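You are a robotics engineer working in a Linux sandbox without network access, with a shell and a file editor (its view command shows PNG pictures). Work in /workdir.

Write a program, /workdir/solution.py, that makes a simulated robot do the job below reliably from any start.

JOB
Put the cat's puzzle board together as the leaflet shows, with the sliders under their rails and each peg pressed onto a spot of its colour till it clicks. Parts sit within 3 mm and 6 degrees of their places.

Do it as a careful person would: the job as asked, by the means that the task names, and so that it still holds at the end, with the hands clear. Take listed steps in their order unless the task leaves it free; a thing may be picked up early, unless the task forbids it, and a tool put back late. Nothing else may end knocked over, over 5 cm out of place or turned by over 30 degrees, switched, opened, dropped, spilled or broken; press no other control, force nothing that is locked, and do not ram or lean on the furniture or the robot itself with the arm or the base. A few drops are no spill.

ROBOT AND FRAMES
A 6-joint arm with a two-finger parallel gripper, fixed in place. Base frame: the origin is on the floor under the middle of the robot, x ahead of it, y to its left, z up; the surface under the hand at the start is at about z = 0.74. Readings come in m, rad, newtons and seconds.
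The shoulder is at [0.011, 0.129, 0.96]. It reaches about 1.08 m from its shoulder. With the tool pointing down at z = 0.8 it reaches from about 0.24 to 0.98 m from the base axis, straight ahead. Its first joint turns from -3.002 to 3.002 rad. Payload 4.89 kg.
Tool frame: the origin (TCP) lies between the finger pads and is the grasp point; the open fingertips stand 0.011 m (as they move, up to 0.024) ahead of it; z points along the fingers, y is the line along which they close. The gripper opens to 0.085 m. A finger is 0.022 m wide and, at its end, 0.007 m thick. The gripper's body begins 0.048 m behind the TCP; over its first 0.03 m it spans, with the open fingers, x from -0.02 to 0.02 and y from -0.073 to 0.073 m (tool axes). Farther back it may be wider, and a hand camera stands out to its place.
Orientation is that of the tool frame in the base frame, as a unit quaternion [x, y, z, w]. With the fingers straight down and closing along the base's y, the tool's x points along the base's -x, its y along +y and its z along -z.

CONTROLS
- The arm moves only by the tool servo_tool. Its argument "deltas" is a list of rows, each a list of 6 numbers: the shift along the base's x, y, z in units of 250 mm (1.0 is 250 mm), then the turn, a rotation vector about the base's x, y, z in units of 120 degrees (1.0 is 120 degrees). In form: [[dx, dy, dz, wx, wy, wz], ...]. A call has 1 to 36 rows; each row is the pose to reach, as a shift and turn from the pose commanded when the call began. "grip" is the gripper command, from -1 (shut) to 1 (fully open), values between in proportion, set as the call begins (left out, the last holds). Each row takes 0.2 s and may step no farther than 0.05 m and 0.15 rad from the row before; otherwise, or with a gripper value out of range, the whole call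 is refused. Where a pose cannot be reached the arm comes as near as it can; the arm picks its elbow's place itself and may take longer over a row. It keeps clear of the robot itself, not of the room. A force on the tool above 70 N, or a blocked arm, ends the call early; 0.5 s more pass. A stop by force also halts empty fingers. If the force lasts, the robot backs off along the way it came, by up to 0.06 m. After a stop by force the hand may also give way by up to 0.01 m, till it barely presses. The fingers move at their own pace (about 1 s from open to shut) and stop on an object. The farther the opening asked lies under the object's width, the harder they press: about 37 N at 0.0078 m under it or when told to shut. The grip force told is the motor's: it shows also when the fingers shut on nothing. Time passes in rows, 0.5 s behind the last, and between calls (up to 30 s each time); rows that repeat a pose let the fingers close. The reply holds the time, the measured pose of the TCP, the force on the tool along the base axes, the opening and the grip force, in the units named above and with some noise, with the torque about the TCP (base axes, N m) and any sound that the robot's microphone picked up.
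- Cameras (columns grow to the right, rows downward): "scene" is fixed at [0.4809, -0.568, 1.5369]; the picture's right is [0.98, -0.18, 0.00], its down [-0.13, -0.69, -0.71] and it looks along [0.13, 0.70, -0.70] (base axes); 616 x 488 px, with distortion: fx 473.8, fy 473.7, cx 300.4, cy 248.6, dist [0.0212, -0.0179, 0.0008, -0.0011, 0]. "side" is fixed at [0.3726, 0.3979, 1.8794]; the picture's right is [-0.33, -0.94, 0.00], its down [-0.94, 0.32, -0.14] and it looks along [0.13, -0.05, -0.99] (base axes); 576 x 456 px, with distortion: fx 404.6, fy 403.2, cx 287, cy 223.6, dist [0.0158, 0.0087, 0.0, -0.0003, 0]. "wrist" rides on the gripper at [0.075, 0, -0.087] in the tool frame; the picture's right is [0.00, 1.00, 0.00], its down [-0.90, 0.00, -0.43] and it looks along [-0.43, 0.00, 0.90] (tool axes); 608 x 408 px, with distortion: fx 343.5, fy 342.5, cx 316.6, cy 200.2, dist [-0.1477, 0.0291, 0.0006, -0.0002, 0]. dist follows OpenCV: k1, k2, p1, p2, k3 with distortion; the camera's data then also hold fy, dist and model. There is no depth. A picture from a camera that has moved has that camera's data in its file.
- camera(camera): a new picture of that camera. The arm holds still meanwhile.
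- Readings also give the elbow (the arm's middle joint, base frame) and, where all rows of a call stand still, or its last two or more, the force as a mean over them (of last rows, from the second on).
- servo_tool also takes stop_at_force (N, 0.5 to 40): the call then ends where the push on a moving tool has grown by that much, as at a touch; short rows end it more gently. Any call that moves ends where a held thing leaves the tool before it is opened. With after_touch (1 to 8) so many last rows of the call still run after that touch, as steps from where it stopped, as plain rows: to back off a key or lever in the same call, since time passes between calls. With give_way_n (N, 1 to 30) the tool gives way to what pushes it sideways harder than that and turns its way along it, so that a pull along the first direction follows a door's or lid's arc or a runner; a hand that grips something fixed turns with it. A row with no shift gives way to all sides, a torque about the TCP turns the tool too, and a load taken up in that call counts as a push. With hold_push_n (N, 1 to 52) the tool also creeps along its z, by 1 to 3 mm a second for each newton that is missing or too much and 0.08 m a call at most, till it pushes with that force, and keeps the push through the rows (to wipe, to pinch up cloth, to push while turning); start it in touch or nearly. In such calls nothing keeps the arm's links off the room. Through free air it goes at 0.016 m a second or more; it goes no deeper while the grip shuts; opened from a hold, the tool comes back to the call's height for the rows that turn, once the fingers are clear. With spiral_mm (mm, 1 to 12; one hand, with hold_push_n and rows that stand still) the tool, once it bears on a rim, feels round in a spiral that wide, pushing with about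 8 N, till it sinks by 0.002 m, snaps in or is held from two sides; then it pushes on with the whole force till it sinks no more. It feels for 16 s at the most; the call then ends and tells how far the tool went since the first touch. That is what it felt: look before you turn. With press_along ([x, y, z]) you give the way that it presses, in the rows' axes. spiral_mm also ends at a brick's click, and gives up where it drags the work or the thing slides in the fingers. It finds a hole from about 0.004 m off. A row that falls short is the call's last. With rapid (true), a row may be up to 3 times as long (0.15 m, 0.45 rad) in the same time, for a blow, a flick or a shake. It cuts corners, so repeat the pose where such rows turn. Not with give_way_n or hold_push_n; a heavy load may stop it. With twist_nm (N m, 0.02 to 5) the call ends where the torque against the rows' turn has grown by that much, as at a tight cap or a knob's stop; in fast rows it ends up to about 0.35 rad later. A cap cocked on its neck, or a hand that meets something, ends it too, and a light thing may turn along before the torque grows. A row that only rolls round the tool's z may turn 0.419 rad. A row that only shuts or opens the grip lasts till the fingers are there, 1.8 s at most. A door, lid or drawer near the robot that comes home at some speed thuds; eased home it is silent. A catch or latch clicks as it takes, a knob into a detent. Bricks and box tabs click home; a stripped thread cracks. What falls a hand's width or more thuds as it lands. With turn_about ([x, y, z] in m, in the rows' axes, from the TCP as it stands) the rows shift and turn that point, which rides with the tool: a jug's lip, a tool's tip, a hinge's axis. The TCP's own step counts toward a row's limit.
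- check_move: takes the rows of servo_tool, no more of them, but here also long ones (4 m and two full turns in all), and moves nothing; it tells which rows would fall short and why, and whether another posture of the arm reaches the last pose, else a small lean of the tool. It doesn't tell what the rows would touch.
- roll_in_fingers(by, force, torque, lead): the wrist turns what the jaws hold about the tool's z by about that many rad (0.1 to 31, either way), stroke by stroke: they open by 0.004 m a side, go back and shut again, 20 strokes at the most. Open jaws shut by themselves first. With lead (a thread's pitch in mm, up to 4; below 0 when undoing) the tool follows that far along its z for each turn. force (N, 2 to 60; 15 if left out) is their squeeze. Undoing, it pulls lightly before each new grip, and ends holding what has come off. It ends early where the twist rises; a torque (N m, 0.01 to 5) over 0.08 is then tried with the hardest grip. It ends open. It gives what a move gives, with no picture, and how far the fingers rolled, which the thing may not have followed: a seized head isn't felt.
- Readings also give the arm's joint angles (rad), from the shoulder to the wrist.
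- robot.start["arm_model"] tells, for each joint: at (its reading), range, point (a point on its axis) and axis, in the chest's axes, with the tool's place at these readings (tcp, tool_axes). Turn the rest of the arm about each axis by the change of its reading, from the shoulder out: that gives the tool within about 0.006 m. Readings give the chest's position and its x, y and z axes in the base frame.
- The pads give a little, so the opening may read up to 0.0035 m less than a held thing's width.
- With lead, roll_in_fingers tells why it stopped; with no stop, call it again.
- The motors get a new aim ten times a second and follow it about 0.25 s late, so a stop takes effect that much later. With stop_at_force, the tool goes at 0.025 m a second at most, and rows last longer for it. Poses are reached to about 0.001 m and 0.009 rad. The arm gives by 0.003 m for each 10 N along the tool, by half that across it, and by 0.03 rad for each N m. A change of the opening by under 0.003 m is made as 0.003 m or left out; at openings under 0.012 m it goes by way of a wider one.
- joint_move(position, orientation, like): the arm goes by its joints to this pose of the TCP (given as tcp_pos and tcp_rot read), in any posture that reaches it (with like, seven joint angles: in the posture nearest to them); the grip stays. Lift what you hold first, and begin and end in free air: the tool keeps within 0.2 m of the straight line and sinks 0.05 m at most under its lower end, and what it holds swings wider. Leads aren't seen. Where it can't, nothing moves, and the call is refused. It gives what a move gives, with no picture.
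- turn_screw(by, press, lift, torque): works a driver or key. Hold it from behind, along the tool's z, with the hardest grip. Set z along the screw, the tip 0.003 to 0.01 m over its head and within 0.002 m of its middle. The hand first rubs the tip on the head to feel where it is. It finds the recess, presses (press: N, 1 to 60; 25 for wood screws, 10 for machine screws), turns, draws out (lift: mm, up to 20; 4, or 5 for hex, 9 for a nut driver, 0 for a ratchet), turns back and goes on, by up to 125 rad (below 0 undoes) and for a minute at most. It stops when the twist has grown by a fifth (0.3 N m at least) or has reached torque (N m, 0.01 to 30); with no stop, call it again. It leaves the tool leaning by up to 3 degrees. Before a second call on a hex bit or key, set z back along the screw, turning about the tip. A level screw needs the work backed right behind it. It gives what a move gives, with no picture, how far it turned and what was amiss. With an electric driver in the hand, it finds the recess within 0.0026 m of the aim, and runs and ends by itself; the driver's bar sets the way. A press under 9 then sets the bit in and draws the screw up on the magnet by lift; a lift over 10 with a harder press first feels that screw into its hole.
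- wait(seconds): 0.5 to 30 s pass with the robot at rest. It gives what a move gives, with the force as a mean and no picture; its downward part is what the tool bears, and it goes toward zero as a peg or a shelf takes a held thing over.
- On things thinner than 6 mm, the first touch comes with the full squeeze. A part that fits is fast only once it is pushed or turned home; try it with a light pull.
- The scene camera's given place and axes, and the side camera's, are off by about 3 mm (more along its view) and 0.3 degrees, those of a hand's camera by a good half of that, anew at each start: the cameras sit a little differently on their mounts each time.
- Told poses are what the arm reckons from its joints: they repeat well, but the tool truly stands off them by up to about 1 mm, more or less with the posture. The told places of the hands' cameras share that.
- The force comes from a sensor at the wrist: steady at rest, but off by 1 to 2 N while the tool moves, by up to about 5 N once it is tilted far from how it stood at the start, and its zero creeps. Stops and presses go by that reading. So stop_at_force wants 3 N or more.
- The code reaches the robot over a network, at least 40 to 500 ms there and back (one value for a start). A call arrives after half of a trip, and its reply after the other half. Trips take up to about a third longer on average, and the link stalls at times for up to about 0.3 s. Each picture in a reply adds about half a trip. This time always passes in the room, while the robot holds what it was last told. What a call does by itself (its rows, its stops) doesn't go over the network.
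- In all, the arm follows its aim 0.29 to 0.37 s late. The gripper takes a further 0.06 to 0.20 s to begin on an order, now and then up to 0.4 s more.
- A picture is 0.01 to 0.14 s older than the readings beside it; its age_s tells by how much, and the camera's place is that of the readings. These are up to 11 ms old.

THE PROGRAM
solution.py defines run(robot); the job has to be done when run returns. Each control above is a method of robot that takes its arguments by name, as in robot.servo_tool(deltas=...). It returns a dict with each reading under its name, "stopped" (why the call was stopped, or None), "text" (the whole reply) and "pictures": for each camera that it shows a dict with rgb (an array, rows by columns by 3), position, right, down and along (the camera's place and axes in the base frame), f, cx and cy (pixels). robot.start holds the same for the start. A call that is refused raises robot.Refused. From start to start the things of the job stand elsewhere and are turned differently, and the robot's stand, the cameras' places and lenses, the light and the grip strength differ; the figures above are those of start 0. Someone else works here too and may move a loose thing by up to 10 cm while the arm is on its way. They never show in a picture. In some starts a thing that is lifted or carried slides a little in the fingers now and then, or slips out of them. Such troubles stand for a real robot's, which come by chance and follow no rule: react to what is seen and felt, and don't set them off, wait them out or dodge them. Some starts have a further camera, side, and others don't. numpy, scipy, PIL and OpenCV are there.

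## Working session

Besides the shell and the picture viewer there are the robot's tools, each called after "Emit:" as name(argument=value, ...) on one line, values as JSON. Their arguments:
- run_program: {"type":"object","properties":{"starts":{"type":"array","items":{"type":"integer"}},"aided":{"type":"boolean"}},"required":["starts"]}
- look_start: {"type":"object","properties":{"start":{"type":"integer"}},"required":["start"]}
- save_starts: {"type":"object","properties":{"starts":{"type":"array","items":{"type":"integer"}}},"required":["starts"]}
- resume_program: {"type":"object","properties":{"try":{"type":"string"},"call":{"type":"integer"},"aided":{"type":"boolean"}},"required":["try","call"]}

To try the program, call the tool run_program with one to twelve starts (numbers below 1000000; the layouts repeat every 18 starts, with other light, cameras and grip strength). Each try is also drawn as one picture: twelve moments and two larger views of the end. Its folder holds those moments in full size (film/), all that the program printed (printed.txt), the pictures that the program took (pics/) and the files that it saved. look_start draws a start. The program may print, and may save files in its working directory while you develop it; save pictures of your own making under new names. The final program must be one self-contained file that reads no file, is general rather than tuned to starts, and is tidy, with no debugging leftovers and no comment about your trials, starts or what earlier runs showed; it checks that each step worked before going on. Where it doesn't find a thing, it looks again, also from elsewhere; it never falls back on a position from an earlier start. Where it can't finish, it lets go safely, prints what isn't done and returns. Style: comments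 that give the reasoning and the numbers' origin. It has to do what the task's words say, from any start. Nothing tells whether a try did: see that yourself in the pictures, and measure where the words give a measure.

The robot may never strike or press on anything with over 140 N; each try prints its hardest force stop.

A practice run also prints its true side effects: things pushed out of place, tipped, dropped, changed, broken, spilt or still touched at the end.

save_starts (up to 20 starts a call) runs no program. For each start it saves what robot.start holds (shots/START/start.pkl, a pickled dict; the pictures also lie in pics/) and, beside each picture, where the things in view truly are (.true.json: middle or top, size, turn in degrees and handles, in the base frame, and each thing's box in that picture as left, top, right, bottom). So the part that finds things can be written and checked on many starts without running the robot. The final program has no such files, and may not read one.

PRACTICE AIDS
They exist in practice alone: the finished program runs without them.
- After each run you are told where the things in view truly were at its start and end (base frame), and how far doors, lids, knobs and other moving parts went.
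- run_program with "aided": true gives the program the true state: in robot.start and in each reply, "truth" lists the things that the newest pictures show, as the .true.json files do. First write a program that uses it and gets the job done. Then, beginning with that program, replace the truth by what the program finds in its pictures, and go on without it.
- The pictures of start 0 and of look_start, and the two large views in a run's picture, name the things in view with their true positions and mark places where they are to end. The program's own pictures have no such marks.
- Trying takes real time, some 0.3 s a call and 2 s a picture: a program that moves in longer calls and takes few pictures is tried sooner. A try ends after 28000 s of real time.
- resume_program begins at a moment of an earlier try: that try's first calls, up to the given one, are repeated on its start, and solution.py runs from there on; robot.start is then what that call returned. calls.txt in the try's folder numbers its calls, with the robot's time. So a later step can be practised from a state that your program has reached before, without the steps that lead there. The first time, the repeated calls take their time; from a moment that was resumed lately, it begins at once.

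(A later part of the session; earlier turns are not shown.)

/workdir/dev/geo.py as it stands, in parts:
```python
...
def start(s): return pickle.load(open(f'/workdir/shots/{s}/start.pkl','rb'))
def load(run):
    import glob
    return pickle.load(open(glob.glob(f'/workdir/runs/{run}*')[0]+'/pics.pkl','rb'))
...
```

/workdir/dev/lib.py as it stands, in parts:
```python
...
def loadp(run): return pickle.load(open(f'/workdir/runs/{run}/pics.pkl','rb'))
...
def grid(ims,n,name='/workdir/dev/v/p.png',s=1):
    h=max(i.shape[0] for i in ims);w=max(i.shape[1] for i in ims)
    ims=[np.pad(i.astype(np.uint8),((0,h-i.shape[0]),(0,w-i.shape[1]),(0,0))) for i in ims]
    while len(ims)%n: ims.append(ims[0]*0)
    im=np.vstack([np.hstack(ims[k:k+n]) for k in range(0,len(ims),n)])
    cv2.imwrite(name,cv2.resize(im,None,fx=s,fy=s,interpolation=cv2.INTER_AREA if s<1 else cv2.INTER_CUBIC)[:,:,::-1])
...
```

```bash
cd /workdir && ls runs/002_start0 runs/002_start0/* | head -60; cat runs/002_start0/printed.txt | tail -20; ls pics start0/pics; cat start0/pics/000_scene.json; cat shots/0/pics/000_scene.true.json | head -c 2500
```

```text
runs/002_start0/calls.txt
runs/002_start0/film.png
runs/002_start0/pics.pkl
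runs/002_start0/printed.txt
runs/002_start0/solution.py

runs/002_start0:
calls.txt
film
film.png
pics
pics.pkl
printed.txt
solution.py

runs/002_start0/film:
00_0s.png
01_0s.png
02_7s.png
03_7s.png
04_12s.png
05_12s.png
06_19s.png
07_19s.png
08_26s.png
09_26s.png
10_27s.png
11_27s.png

runs/002_start0/pics:
000_scene.json
000_scene.png
000_side.json
000_side.png
000_wrist.json
000_wrist.png
003_wrist.json
003_wrist.png
006_wrist.json
006_wrist.png
008_wrist.json
008_wrist.png
010_wrist.json
010_wrist.png
013_wrist.json
013_wrist.png
015_wrist.json
015_wrist.png
018_wrist.json
018_wrist.png
020_wrist.json
020_wrist.png
022_wrist.json
022_wrist.png
025_wrist.json
025_wrist.png
[0.88234108 0.5034655  0.90234935] [ 0.56403239  0.04892811 -0.82430183]
[0.8818, 0.5036, 0.9022] [0.463, 1.075, 0.0, 0.792, 2.435, 1.78, 0.311] [1.2, -0.7, 2.6]
[0.83519774 0.49937596 0.86038957] [ 0.56403239  0.04892811 -0.82430183]
[0.8349, 0.4997, 0.86] [0.485, 1.009, 0.0, 1.04, 2.615, 1.792, 0.33] [1.0, -0.8, 2.8]
[0.84729688 0.35989976 0.86038957] [ 0.56403239  0.04892811 -0.82430183]
[0.8475, 0.3597, 0.8605] [0.309, 0.871, 0.0, 1.326, 2.787, 1.695, 0.18] [0.9, 0.1, 2.1]
[0.85939602 0.22042355 0.86038957] [ 0.56403239  0.04892811 -0.82430183]
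[0.8589, 0.2205, 0.8602] [0.112, 0.791, 0.0, 1.492, 2.883, 1.585, 0.016] [1.5, -0.1, 2.9]
time: 26.4
tcp_pos: [0.8589, 0.2205, 0.8602]
tcp_rot: [-0.043, 0.954, 0.013, 0.296]
ft_force: [1.5, -0.1, 2.9]
wrist_torque: [0.04, 0.41, 0.02]
opening: 0.0852
finger_force: 0.0
joint angles: [0.112, 0.791, 0.0, 1.492, 2.883, 1.585, 0.016]
elbow: [0.36, 0.0399, 1.259]
joints allow a turn about the tool's z of: [2.967, -2.967]
chest position: [-0.0001, -0.0001, 0.96]
chest axes: [[1.0, -0.0001, 0.0], [0.0001, 1.0, 0.0], [0.0, 0.0, 1.0]]
pics:

start0/pics:
000_scene.json
000_scene.png
000_side.json
000_side.png
000_wrist.json
000_wrist.png
{"position": [0.4809, -0.568, 1.5369], "right": [0.983, -0.1837, 0.0], "down": [-0.1288, -0.6893, -0.713], "along": [0.1309, 0.7008, -0.7012], "f": 473.8, "cx": 300.4, "cy": 248.6, "fy": 473.7, "dist": [0.0212, -0.0179, 0.0008, -0.0011, 0], "model": "radial", "age_s": 0.063}{"time_s": 0.0, "things": [{"name": "puzzle board", "centre": [0.756, 0.275, 0.758], "size": [0.32, 0.2, 0.035], "yaw": 95.0, "tilt": 0, "foot_top_z": [0.74, 0.775], "box": [291, 179, 412, 283]}, {"name": "red slider", "centre": [0.635, -0.235, 0.753], "size": [0.05, 0.04, 0.026], "yaw": 100.0, "tilt": 0, "foot_top_z": [0.74, 0.766], "box": [338, 418, 369, 452]}, {"name": "yellow slider", "centre": [0.592, -0.073, 0.753], "size": [0.05, 0.04, 0.026], "yaw": -174.0, "tilt": 0, "foot_top_z": [0.74, 0.766], "box": [295, 346, 324, 370]}, {"name": "blue slider", "centre": [0.534, 0.01, 0.753], "size": [0.05, 0.04, 0.026], "yaw": 111.0, "tilt": 0, "foot_top_z": [0.74, 0.766], "box": [261, 316, 288, 341]}, {"name": "stop pin", "centre": [0.561, 0.211, 0.761], "size": [0.018, 0.018, 0.042], "yaw": -42.0, "tilt": 0, "foot_top_z": [0.74, 0.782], "box": [268, 243, 277, 261]}, {"name": "notched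 upright", "centre": [0.777, 0.518, 0.782], "size": [0.014, 0.044, 0.085], "yaw": 13.0, "tilt": 0, "foot_top_z": [0.74, 0.825], "box": [327, 144, 339, 177]}, {"name": "notched upright", "centre": [0.833, 0.574, 0.782], "size": [0.014, 0.044, 0.085], "yaw": -147.0, "tilt": 0, "foot_top_z": [0.74, 0.825], "box": [339, 132, 355, 164]}, {"name": "notched upright", "centre": [0.681, 0.526, 0.782], "size": [0.014, 0.044, 0.085], "yaw": -60.0, "tilt": 0, "foot_top_z": [0.74, 0.825], "box": [291, 147, 306, 179]}, {"name": "green treat drum", "centre": [0.6, 0.543, 0.759], "size": [0.079, 0.044, 0.038], "yaw": -66.0, "tilt": 0, "foot_top_z": [0.74, 0.778], "box": [257, 158, 282, 182]}, {"name": "purple treat drum", "centre": [0.668, 0.645, 0.759], "size": [0.079, 0.044, 0.038], "yaw": -11.0, "tilt": 0, "foot_top_z": [0.74, 0.778], "box": [274, 139, 300, 155]}, {"name": "treat cup", "centre": [0.589, 0.363, 0.758], "size": [0.046, 0.045, 0.036], "yaw": -66.0, "tilt": 0, "foot_top_z": [0.74, 0.776], "box": [266, 199, 284, 220]}, {"name": "cup cover", "centre": [0.681, -0.024, 0.755], "size": [0.05, 0.05, 0.03], "yaw": -8.0, "tilt": 0, "foot_top_z": [0.74, 0.77], "box": [335, 318, 360, 340]}, {"name": "treat cup", "centre": [0.511, 0.659, 0.758], "size": [0.046, 0.045, 0.036], "yaw": -171.0, "tilt": 0, "foot_top_z": [0.74, 0.776], "box": [226, 141, 242, 159]}, {"name": "cup cover", "centre": [0.556, 0.115, 0.755], "size": [0.05, 0.05, 0.03], "yaw": -109.0, "tilt": 0, "foot_top_z": [0.74, 0.77], "box": [266, 278, 288, 296]}, {"name": "tall orange peg", "centre": [0.824, 0.049, 0.75], "size":
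```

View /workdir/start0/pics/000_scene.png

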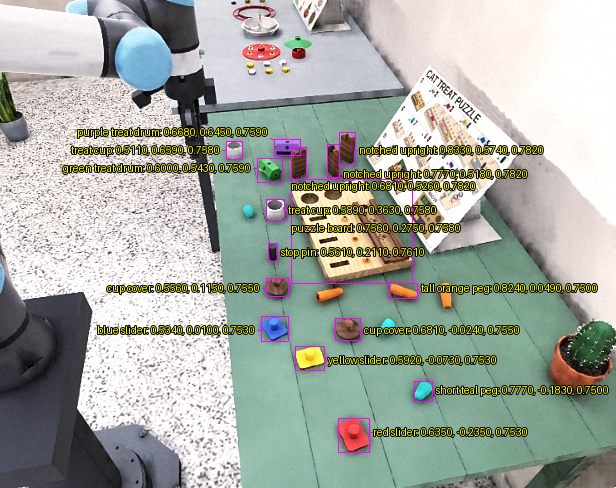

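```bash
cd /workdir/dev && cat > t0.py <<'E'
from lib import *
P=loadp('002_start0')
print(len(P))
grid([P[i]['rgb'] for i in (0,1,2,3,4,9)],2,s=1.3)
E
python t0.py
```

```text
10
```

View /workdir/dev/v/p.png

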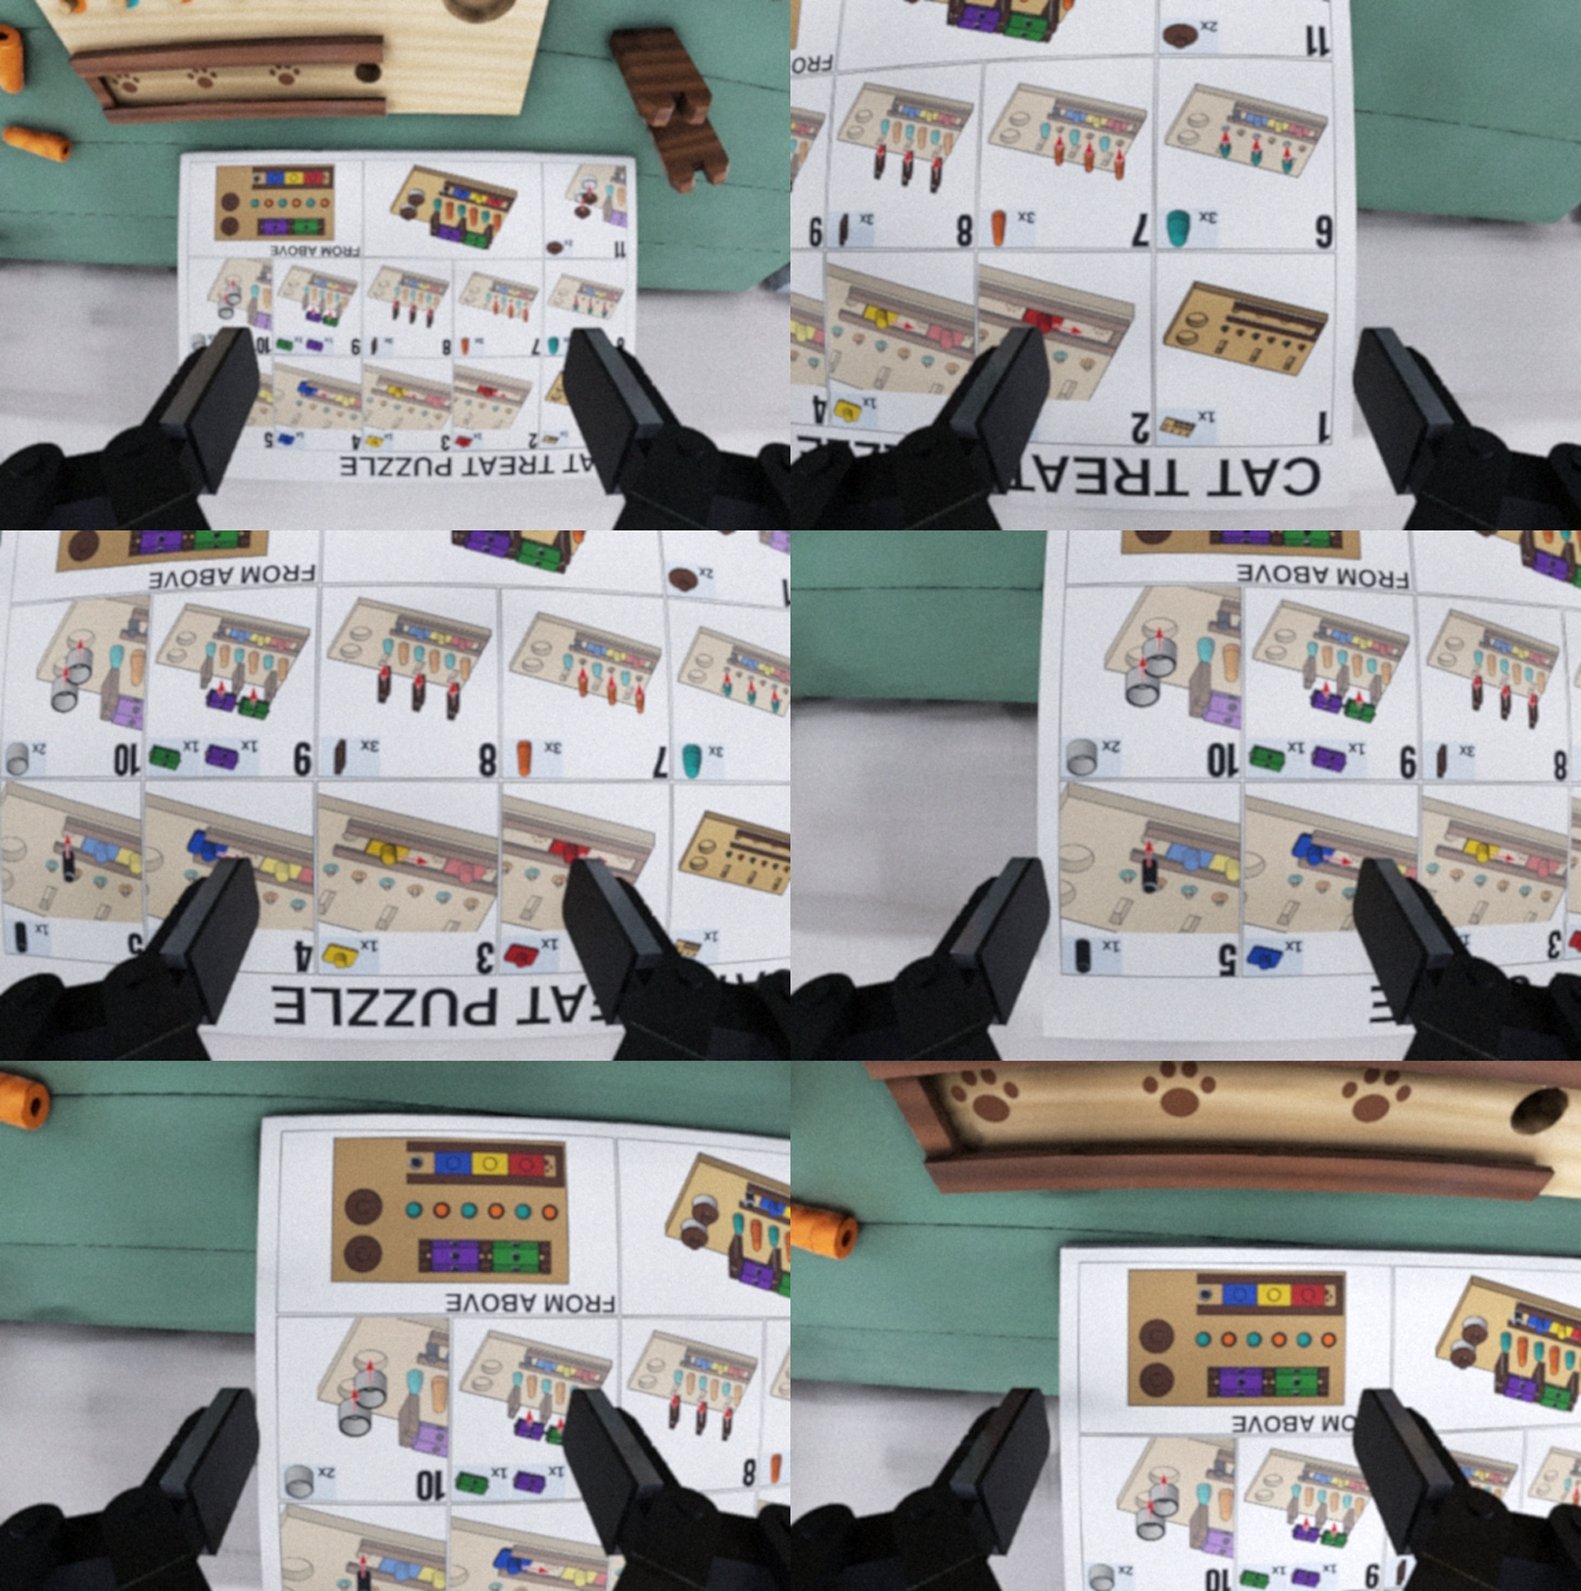

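```bash
cd /workdir/dev && cat > t0.py <<'E'
from lib import *
P=loadp('002_start0')
outs=[]
for i,cs in ((4,[(335,1138),(566,1141),(569,1284),(332,1282)]),(9,[(1128,1269),(1346,1272),(1346,1406),(1128,1406)])):
    c=P[i]
    cs=np.array(cs,float); cs[:,1]-=1061; 
    if i==9: cs[:,0]-=790.4
    cs/=1.3
    K=np.array([[c['f'],0,c['cx']],[0,c['fy'],c['cy']],[0,0,1]]);D=np.array(c['dist'],float)
    un=cv2.undistortPoints(cs[:,None],K,D)[:,0]
    # board corners: image upside down; wells at left => +X left; rails on top => -Y top
    B=np.array([(160,-100),(-160,-100),(-160,100),(160,100)],float)
    H=cv2.getPerspectiveTransform(B.astype(np.float32),un.astype(np.float32))
    s=4
    gx,gy=np.meshgrid(np.arange(-180,180,1/s),np.arange(120,-120,-1/s))
    def warp(H):
        q=np.stack([gx,gy,np.ones_like(gx)],-1)@H.T; q=q/q[...,2:]
        px=cv2.projectPoints(q.reshape(-1,3),np.zeros(3),np.zeros(3),K,D)[0].reshape(*gx.shape,2).astype(np.float32)
        return cv2.remap(np.asarray(c['rgb'],np.float32),px[...,0],px[...,1],cv2.INTER_CUBIC)
    for it in range(3):
        im=warp(H); b=im[...,2]
        # refine edges
        def edge(prof,coords):
            g=np.abs(np.gradient(cv2.GaussianBlur(prof[:,None],(0,0),2)[:,0])); w=g**3; return (w*coords).sum()/w.sum()
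        X=gx[0];Y=gy[:,0]
        def ex(x0,y0,y1):
            m=np.abs(X-x0)<8; return edge(b[(Y>y0)&(Y<y1)][:,m].mean(0),X[m])
        def ey(y0,x0,x1):
            m=np.abs(Y-y0)<8; return edge(b[m][:,(X>x0)&(X<x1)].mean(1),Y[m])
        new=np.array([(ex(160,-95,-60),ey(-100,110,150)),(ex(-160,-30,-20),ey(-100,70,100)),(ex(-160,60,95),ey(100,-150,-110)),(ex(160,88,98),ey(100,110,150))])
        print(new.ravel())
        H=H@cv2.getPerspectiveTransform(B.astype(np.float32),new.astype(np.float32))
    im=warp(H);outs.append(np.clip(im,0,255))
    row=im[(np.abs(Y+64+11.5)<1.5)|(np.abs(Y+64-11.5)<1.5)].mean(0)
    g=np.linalg.norm(np.gradient(cv2.GaussianBlur(row[:,None],(0,0),2)[:,0],axis=0),axis=1)
    print([(round(X[k],1),round(g[k],1)) for k in range(1,len(g)-1) if g[k]>g[k-1] and g[k]>g[k+1] and g[k]>1.2])
    row=im[np.abs(Y-2)<2].mean(0)
    g=np.linalg.norm(np.gradient(cv2.GaussianBlur(row[:,None],(0,0),2)[:,0],axis=0),axis=1)
    print([(float(round(X[k],1))) for k in range(1,len(g)-1) if g[k]>g[k-1] and g[k]>g[k+1] and g[k]>2])
grid(outs,1)
E
python t0.py
```

```text
[ 162.765 -101.287 -159.3   -101.641 -159.605  100.12   162.459  100.071]
[ 160.04   -99.974 -159.874 -100.352 -160.034  100.002  159.988   99.978]
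[ 160.006  -99.963 -159.937 -100.299 -160.018  100.002  159.999   99.998]
[(np.float64(-159.2), np.float32(11.5)), (np.float64(-143.8), np.float32(7.1)), (np.float64(-134.8), np.float32(1.8)), (np.float64(-128.5), np.float32(4.2)), (np.float64(-82.5), np.float32(1.9)), (np.float64(-77.8), np.float32(7.9)), (np.float64(-48.5), np.float32(1.3)), (np.float64(-29.8), np.float32(9.9)), (np.float64(21.5), np.float32(7.3)), (np.float64(43.0), np.float32(1.3)), (np.float64(156.2), np.float32(1.9)), (np.float64(159.8), np.float32(9.4))]
[-160.0, -155.8, -146.0, -141.0, -127.8, -123.2, -112.0, -108.8, -104.8, -103.5, -90.8, -89.0, -85.8, -72.8, -68.2, -54.0, -50.2, -36.2, -31.2, -17.0, -13.5, 0.5, 5.2, 19.2, 23.2, 37.2, 42.0, 56.2, 59.8, 91.2, 92.5, 142.2, 156.5, 160.0]
[ 160.903 -100.838 -158.64  -101.296 -156.843   98.937  161.37    99.638]
[ 159.946  -99.964 -160.685 -100.363 -159.805   99.916  160.021  100.077]
[ 159.991  -99.964 -160.334 -100.307 -159.903   99.984  160.001  100.015]
[(np.float64(-159.8), np.float32(10.6)), (np.float64(-157.8), np.float32(10.0)), (np.float64(-155.8), np.float32(8.5)), (np.float64(-143.8), np.float32(8.5)), (np.float64(-132.0), np.float32(1.9)), (np.float64(-128.0), np.float32(5.7)), (np.float64(-123.0), np.float32(1.4)), (np.float64(-108.2), np.float32(1.2)), (np.float64(-76.0), np.float32(7.3)), (np.float64(-47.5), np.float32(1.2)), (np.float64(-27.8), np.float32(10.0)), (np.float64(-6.5), np.float32(1.3)), (np.float64(23.0), np.float32(7.2)), (np.float64(24.5), np.float32(6.3)), (np.float64(51.0), np.float32(1.2)), (np.float64(160.2), np.float32(10.7))]
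[-160.5, -146.0, -145.0, -140.8, -126.8, -122.8, -108.8, -105.2, -103.5, -101.8, -89.8, -87.8, -85.8, -72.0, -66.8, -53.0, -48.0, -34.2, -30.5, -28.8, -15.0, -13.0, -12.0, 2.0, 7.2, 20.5, 24.5, 39.5, 43.2, 54.2, 58.5, 62.0, 92.2, 93.8, 142.8, 155.0, 160.0]
```

View /workdir/dev/v/p.png

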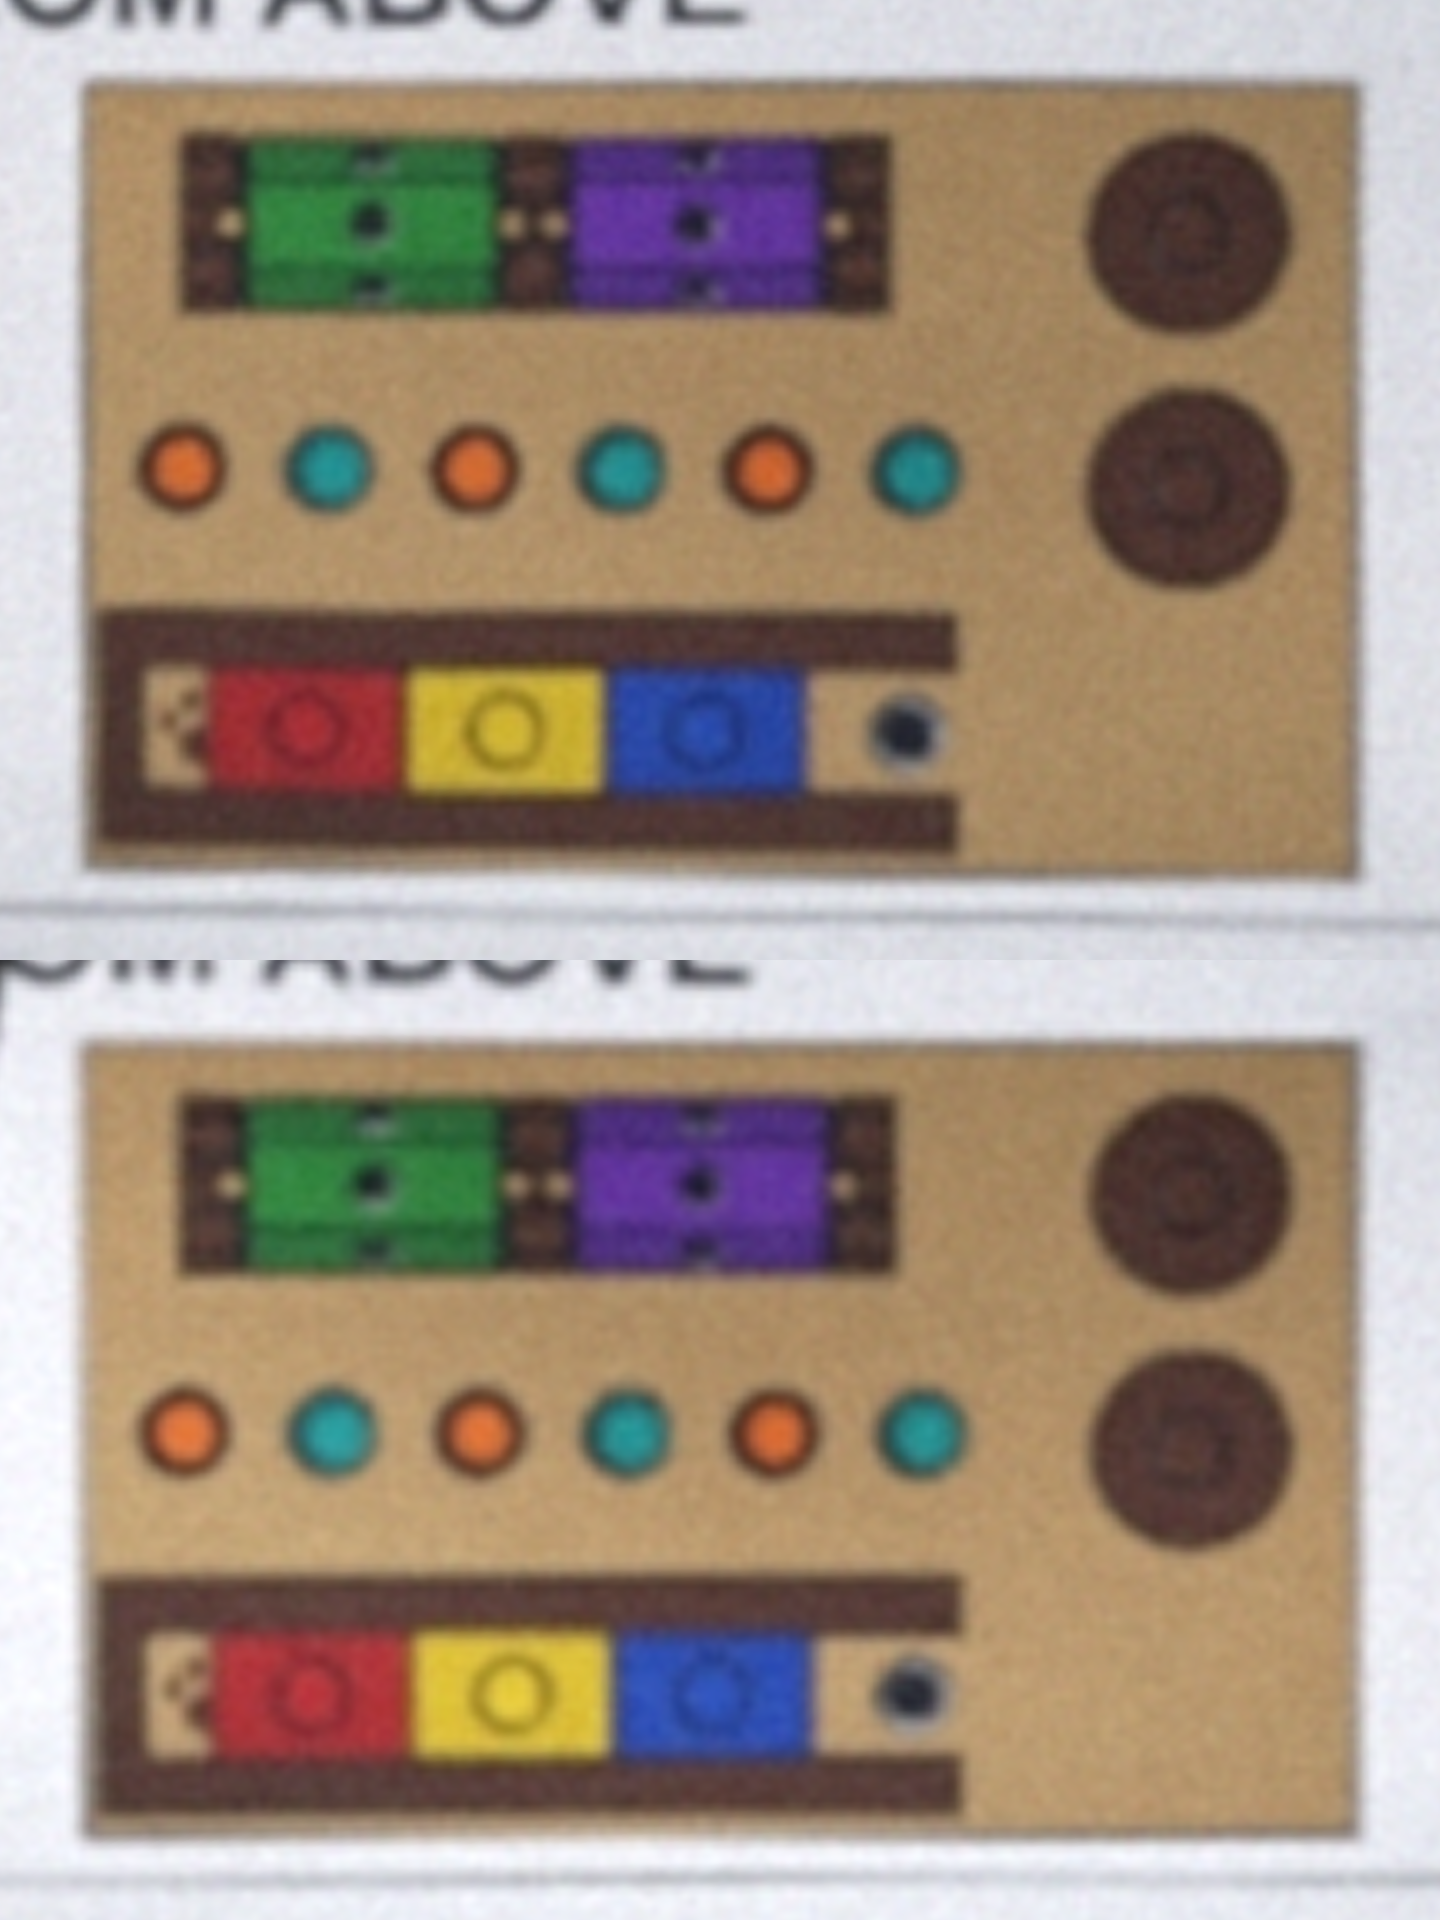

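View /workdir/runs/002_start0/film.png

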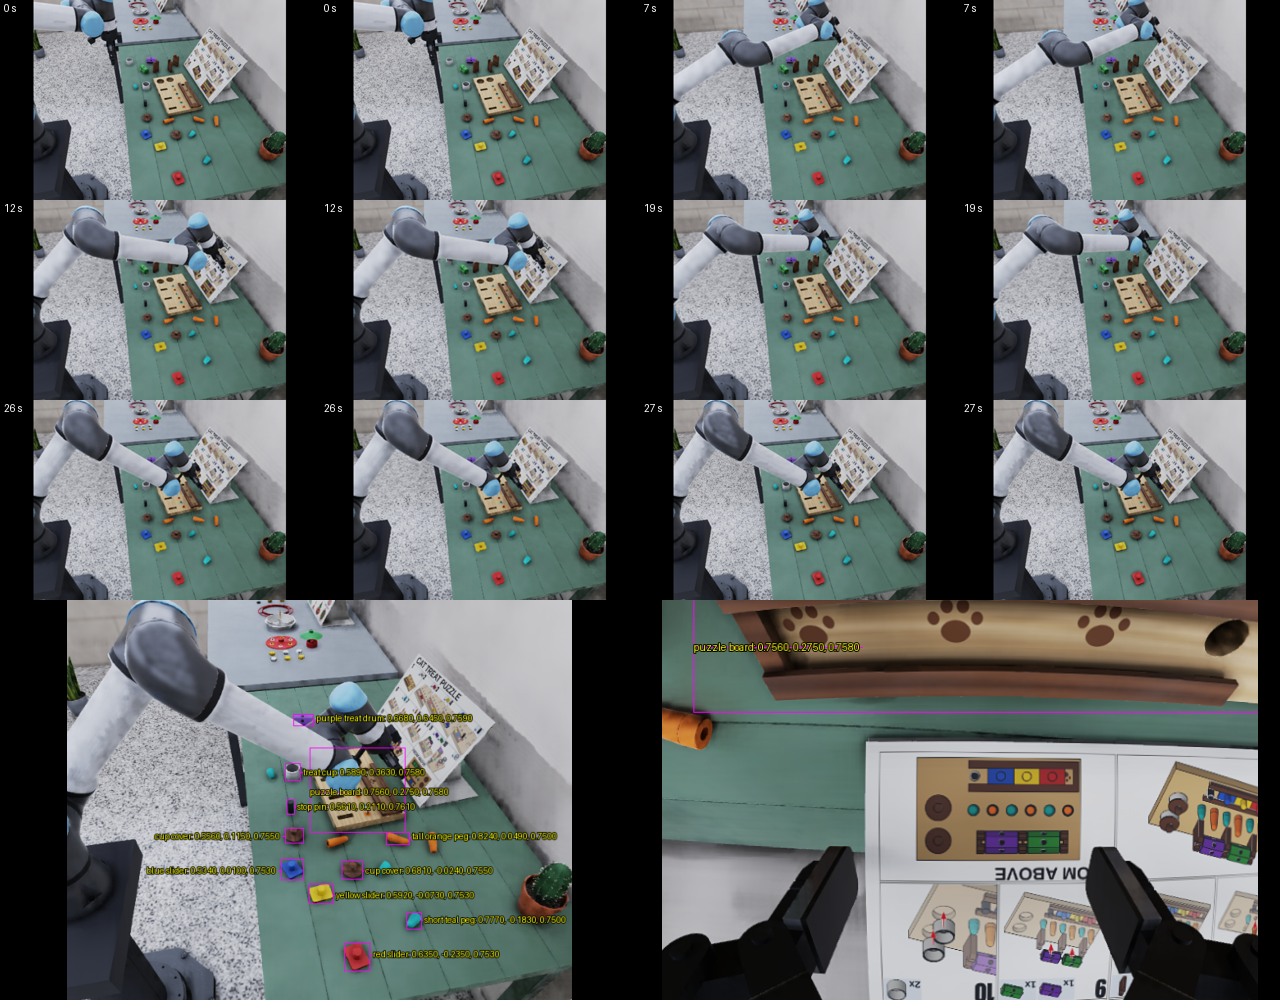

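```bash
cd /workdir/dev && cat > t0.py <<'E'
from lib import *
import json
ims=[]
for s in range(18):
    st=pickle.load(open(f'/workdir/shots/{s}/start.pkl','rb'))
    t=json.load(open(f'/workdir/shots/{s}/pics/000_scene.true.json'))['things']
    b=[x for x in t if 'board' in x['name']]
    print(s,st['tcp_pos'],st['tcp_rot'],list(st['pictures']),b[0]['centre'] if b else None,b[0]['yaw'] if b else None,st['pictures']['scene']['position'])
    ims.append(st['pictures']['scene']['rgb'])
grid(ims,5,s=0.6)
print(st.keys())
E
python t0.py
```

```text
0 [0.4249, 0.2827, 1.0271] [0.0, 1.0, 0.0, 0.0] ['scene', 'wrist', 'side'] [0.756, 0.275, 0.758] 95.0 [ 0.481 -0.568  1.537]
1 [0.5688, 0.0744, 1.0298] [0.001, 1.0, 0.0, -0.001] ['scene', 'wrist', 'side'] [0.809, 0.105, 0.758] -90.0 [0.354 0.807 1.537]
2 [0.5521, 0.1161, 1.0875] [0.001, 1.0, 0.0, 0.0] ['scene', 'wrist', 'side'] [0.82, 0.061, 0.758] -91.0 [0.464 1.078 1.719]
3 [0.4619, 0.3062, 0.9855] [0.0, 1.0, 0.0, 0.0] ['scene', 'wrist', 'side'] [0.84, 0.046, 0.758] 92.0 [ 0.626 -0.838  1.549]
4 [0.4804, 0.204, 1.0672] [0.0, 1.0, 0.0, 0.0] ['scene', 'wrist', 'side'] [0.687, -0.153, 0.758] -173.0 [ 0.232 -0.89   1.584]
5 [0.481, 0.3077, 0.9871] [-0.001, 1.0, 0.001, -0.001] ['scene', 'wrist', 'side'] [0.824, 0.171, 0.758] -94.0 [ 0.291 -0.615  1.514]
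6 [0.5667, -0.2478, 1.0796] [0.0, 1.0, -0.001, 0.0] ['scene', 'wrist', 'side'] [0.74, 0.05, 0.758] -90.0 [0.487 0.626 1.688]
7 [0.5987, 0.1375, 0.9837] [0.001, 1.0, -0.001, -0.001] ['scene', 'wrist', 'side'] [0.853, 0.006, 0.758] -89.0 [0.656 0.867 1.438]
8 [0.5243, 0.1971, 1.0308] [0.0, 1.0, 0.0, 0.0] ['scene', 'wrist', 'side'] [0.849, 0.035, 0.758] -94.0 [ 0.272 -0.706  1.492]
9 [0.4197, -0.1693, 1.0057] [0.0, 1.0, -0.001, 0.0] ['scene', 'wrist', 'side'] [0.838, 0.084, 0.758] -89.0 [0.228 1.129 1.66 ]
10 [0.549, 0.0268, 1.0447] [0.0, 1.0, 0.0, 0.0] ['scene', 'wrist', 'side'] [0.79, 0.0, 0.758] -90.0 [0.439 0.868 1.879]
11 [0.5357, 0.1651, 1.0497] [-0.001, 1.0, 0.002, 0.0] ['scene', 'wrist', 'side'] [0.84, 0.05, 0.758] -90.0 [ 0.202 -0.724  1.926]
12 [0.5211, 0.2062, 1.0113] [0.0, 1.0, 0.0, 0.0] ['scene', 'wrist', 'side'] [0.761, -0.063, 0.758] -95.0 [ 0.372 -0.781  1.477]
13 [0.5605, -0.0046, 1.062] [0.0, 1.0, 0.0, 0.0] ['scene', 'wrist', 'side'] [0.724, -0.052, 0.758] 84.0 [ 0.611 -0.652  1.703]
14 [0.4964, -0.2825, 1.0295] [0.0, 1.0, 0.0, 0.0] ['scene', 'wrist', 'side'] [0.841, 0.075, 0.758] -91.0 [0.596 0.792 1.583]
15 [0.4097, -0.2985, 1.0907] [0.0, 1.0, 0.0, 0.0] ['scene', 'wrist', 'side'] [0.776, 0.045, 0.758] -93.0 [0.36  0.643 1.67 ]
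16 [0.5596, 0.0219, 1.0107] [0.0, 1.0, -0.001, -0.001] ['scene', 'wrist', 'side'] [0.766, 0.045, 0.758] 1.0 [0.27  0.797 1.823]
17 [0.5521, 0.0956, 1.091] [0.0, 1.0, 0.0, 0.0] ['scene', 'wrist', 'side'] [0.672, 0.011, 0.758] -100.0 [ 0.267 -0.901  1.509]
dict_keys(['stopped', 'text', 'time', 'tcp_pos', 'tcp_rot', 'ft_force', 'wrist_torque', 'opening', 'finger_force', 'joint angles', 'elbow', 'chest position', 'chest axes', 'pictures', 'arm_model'])
```

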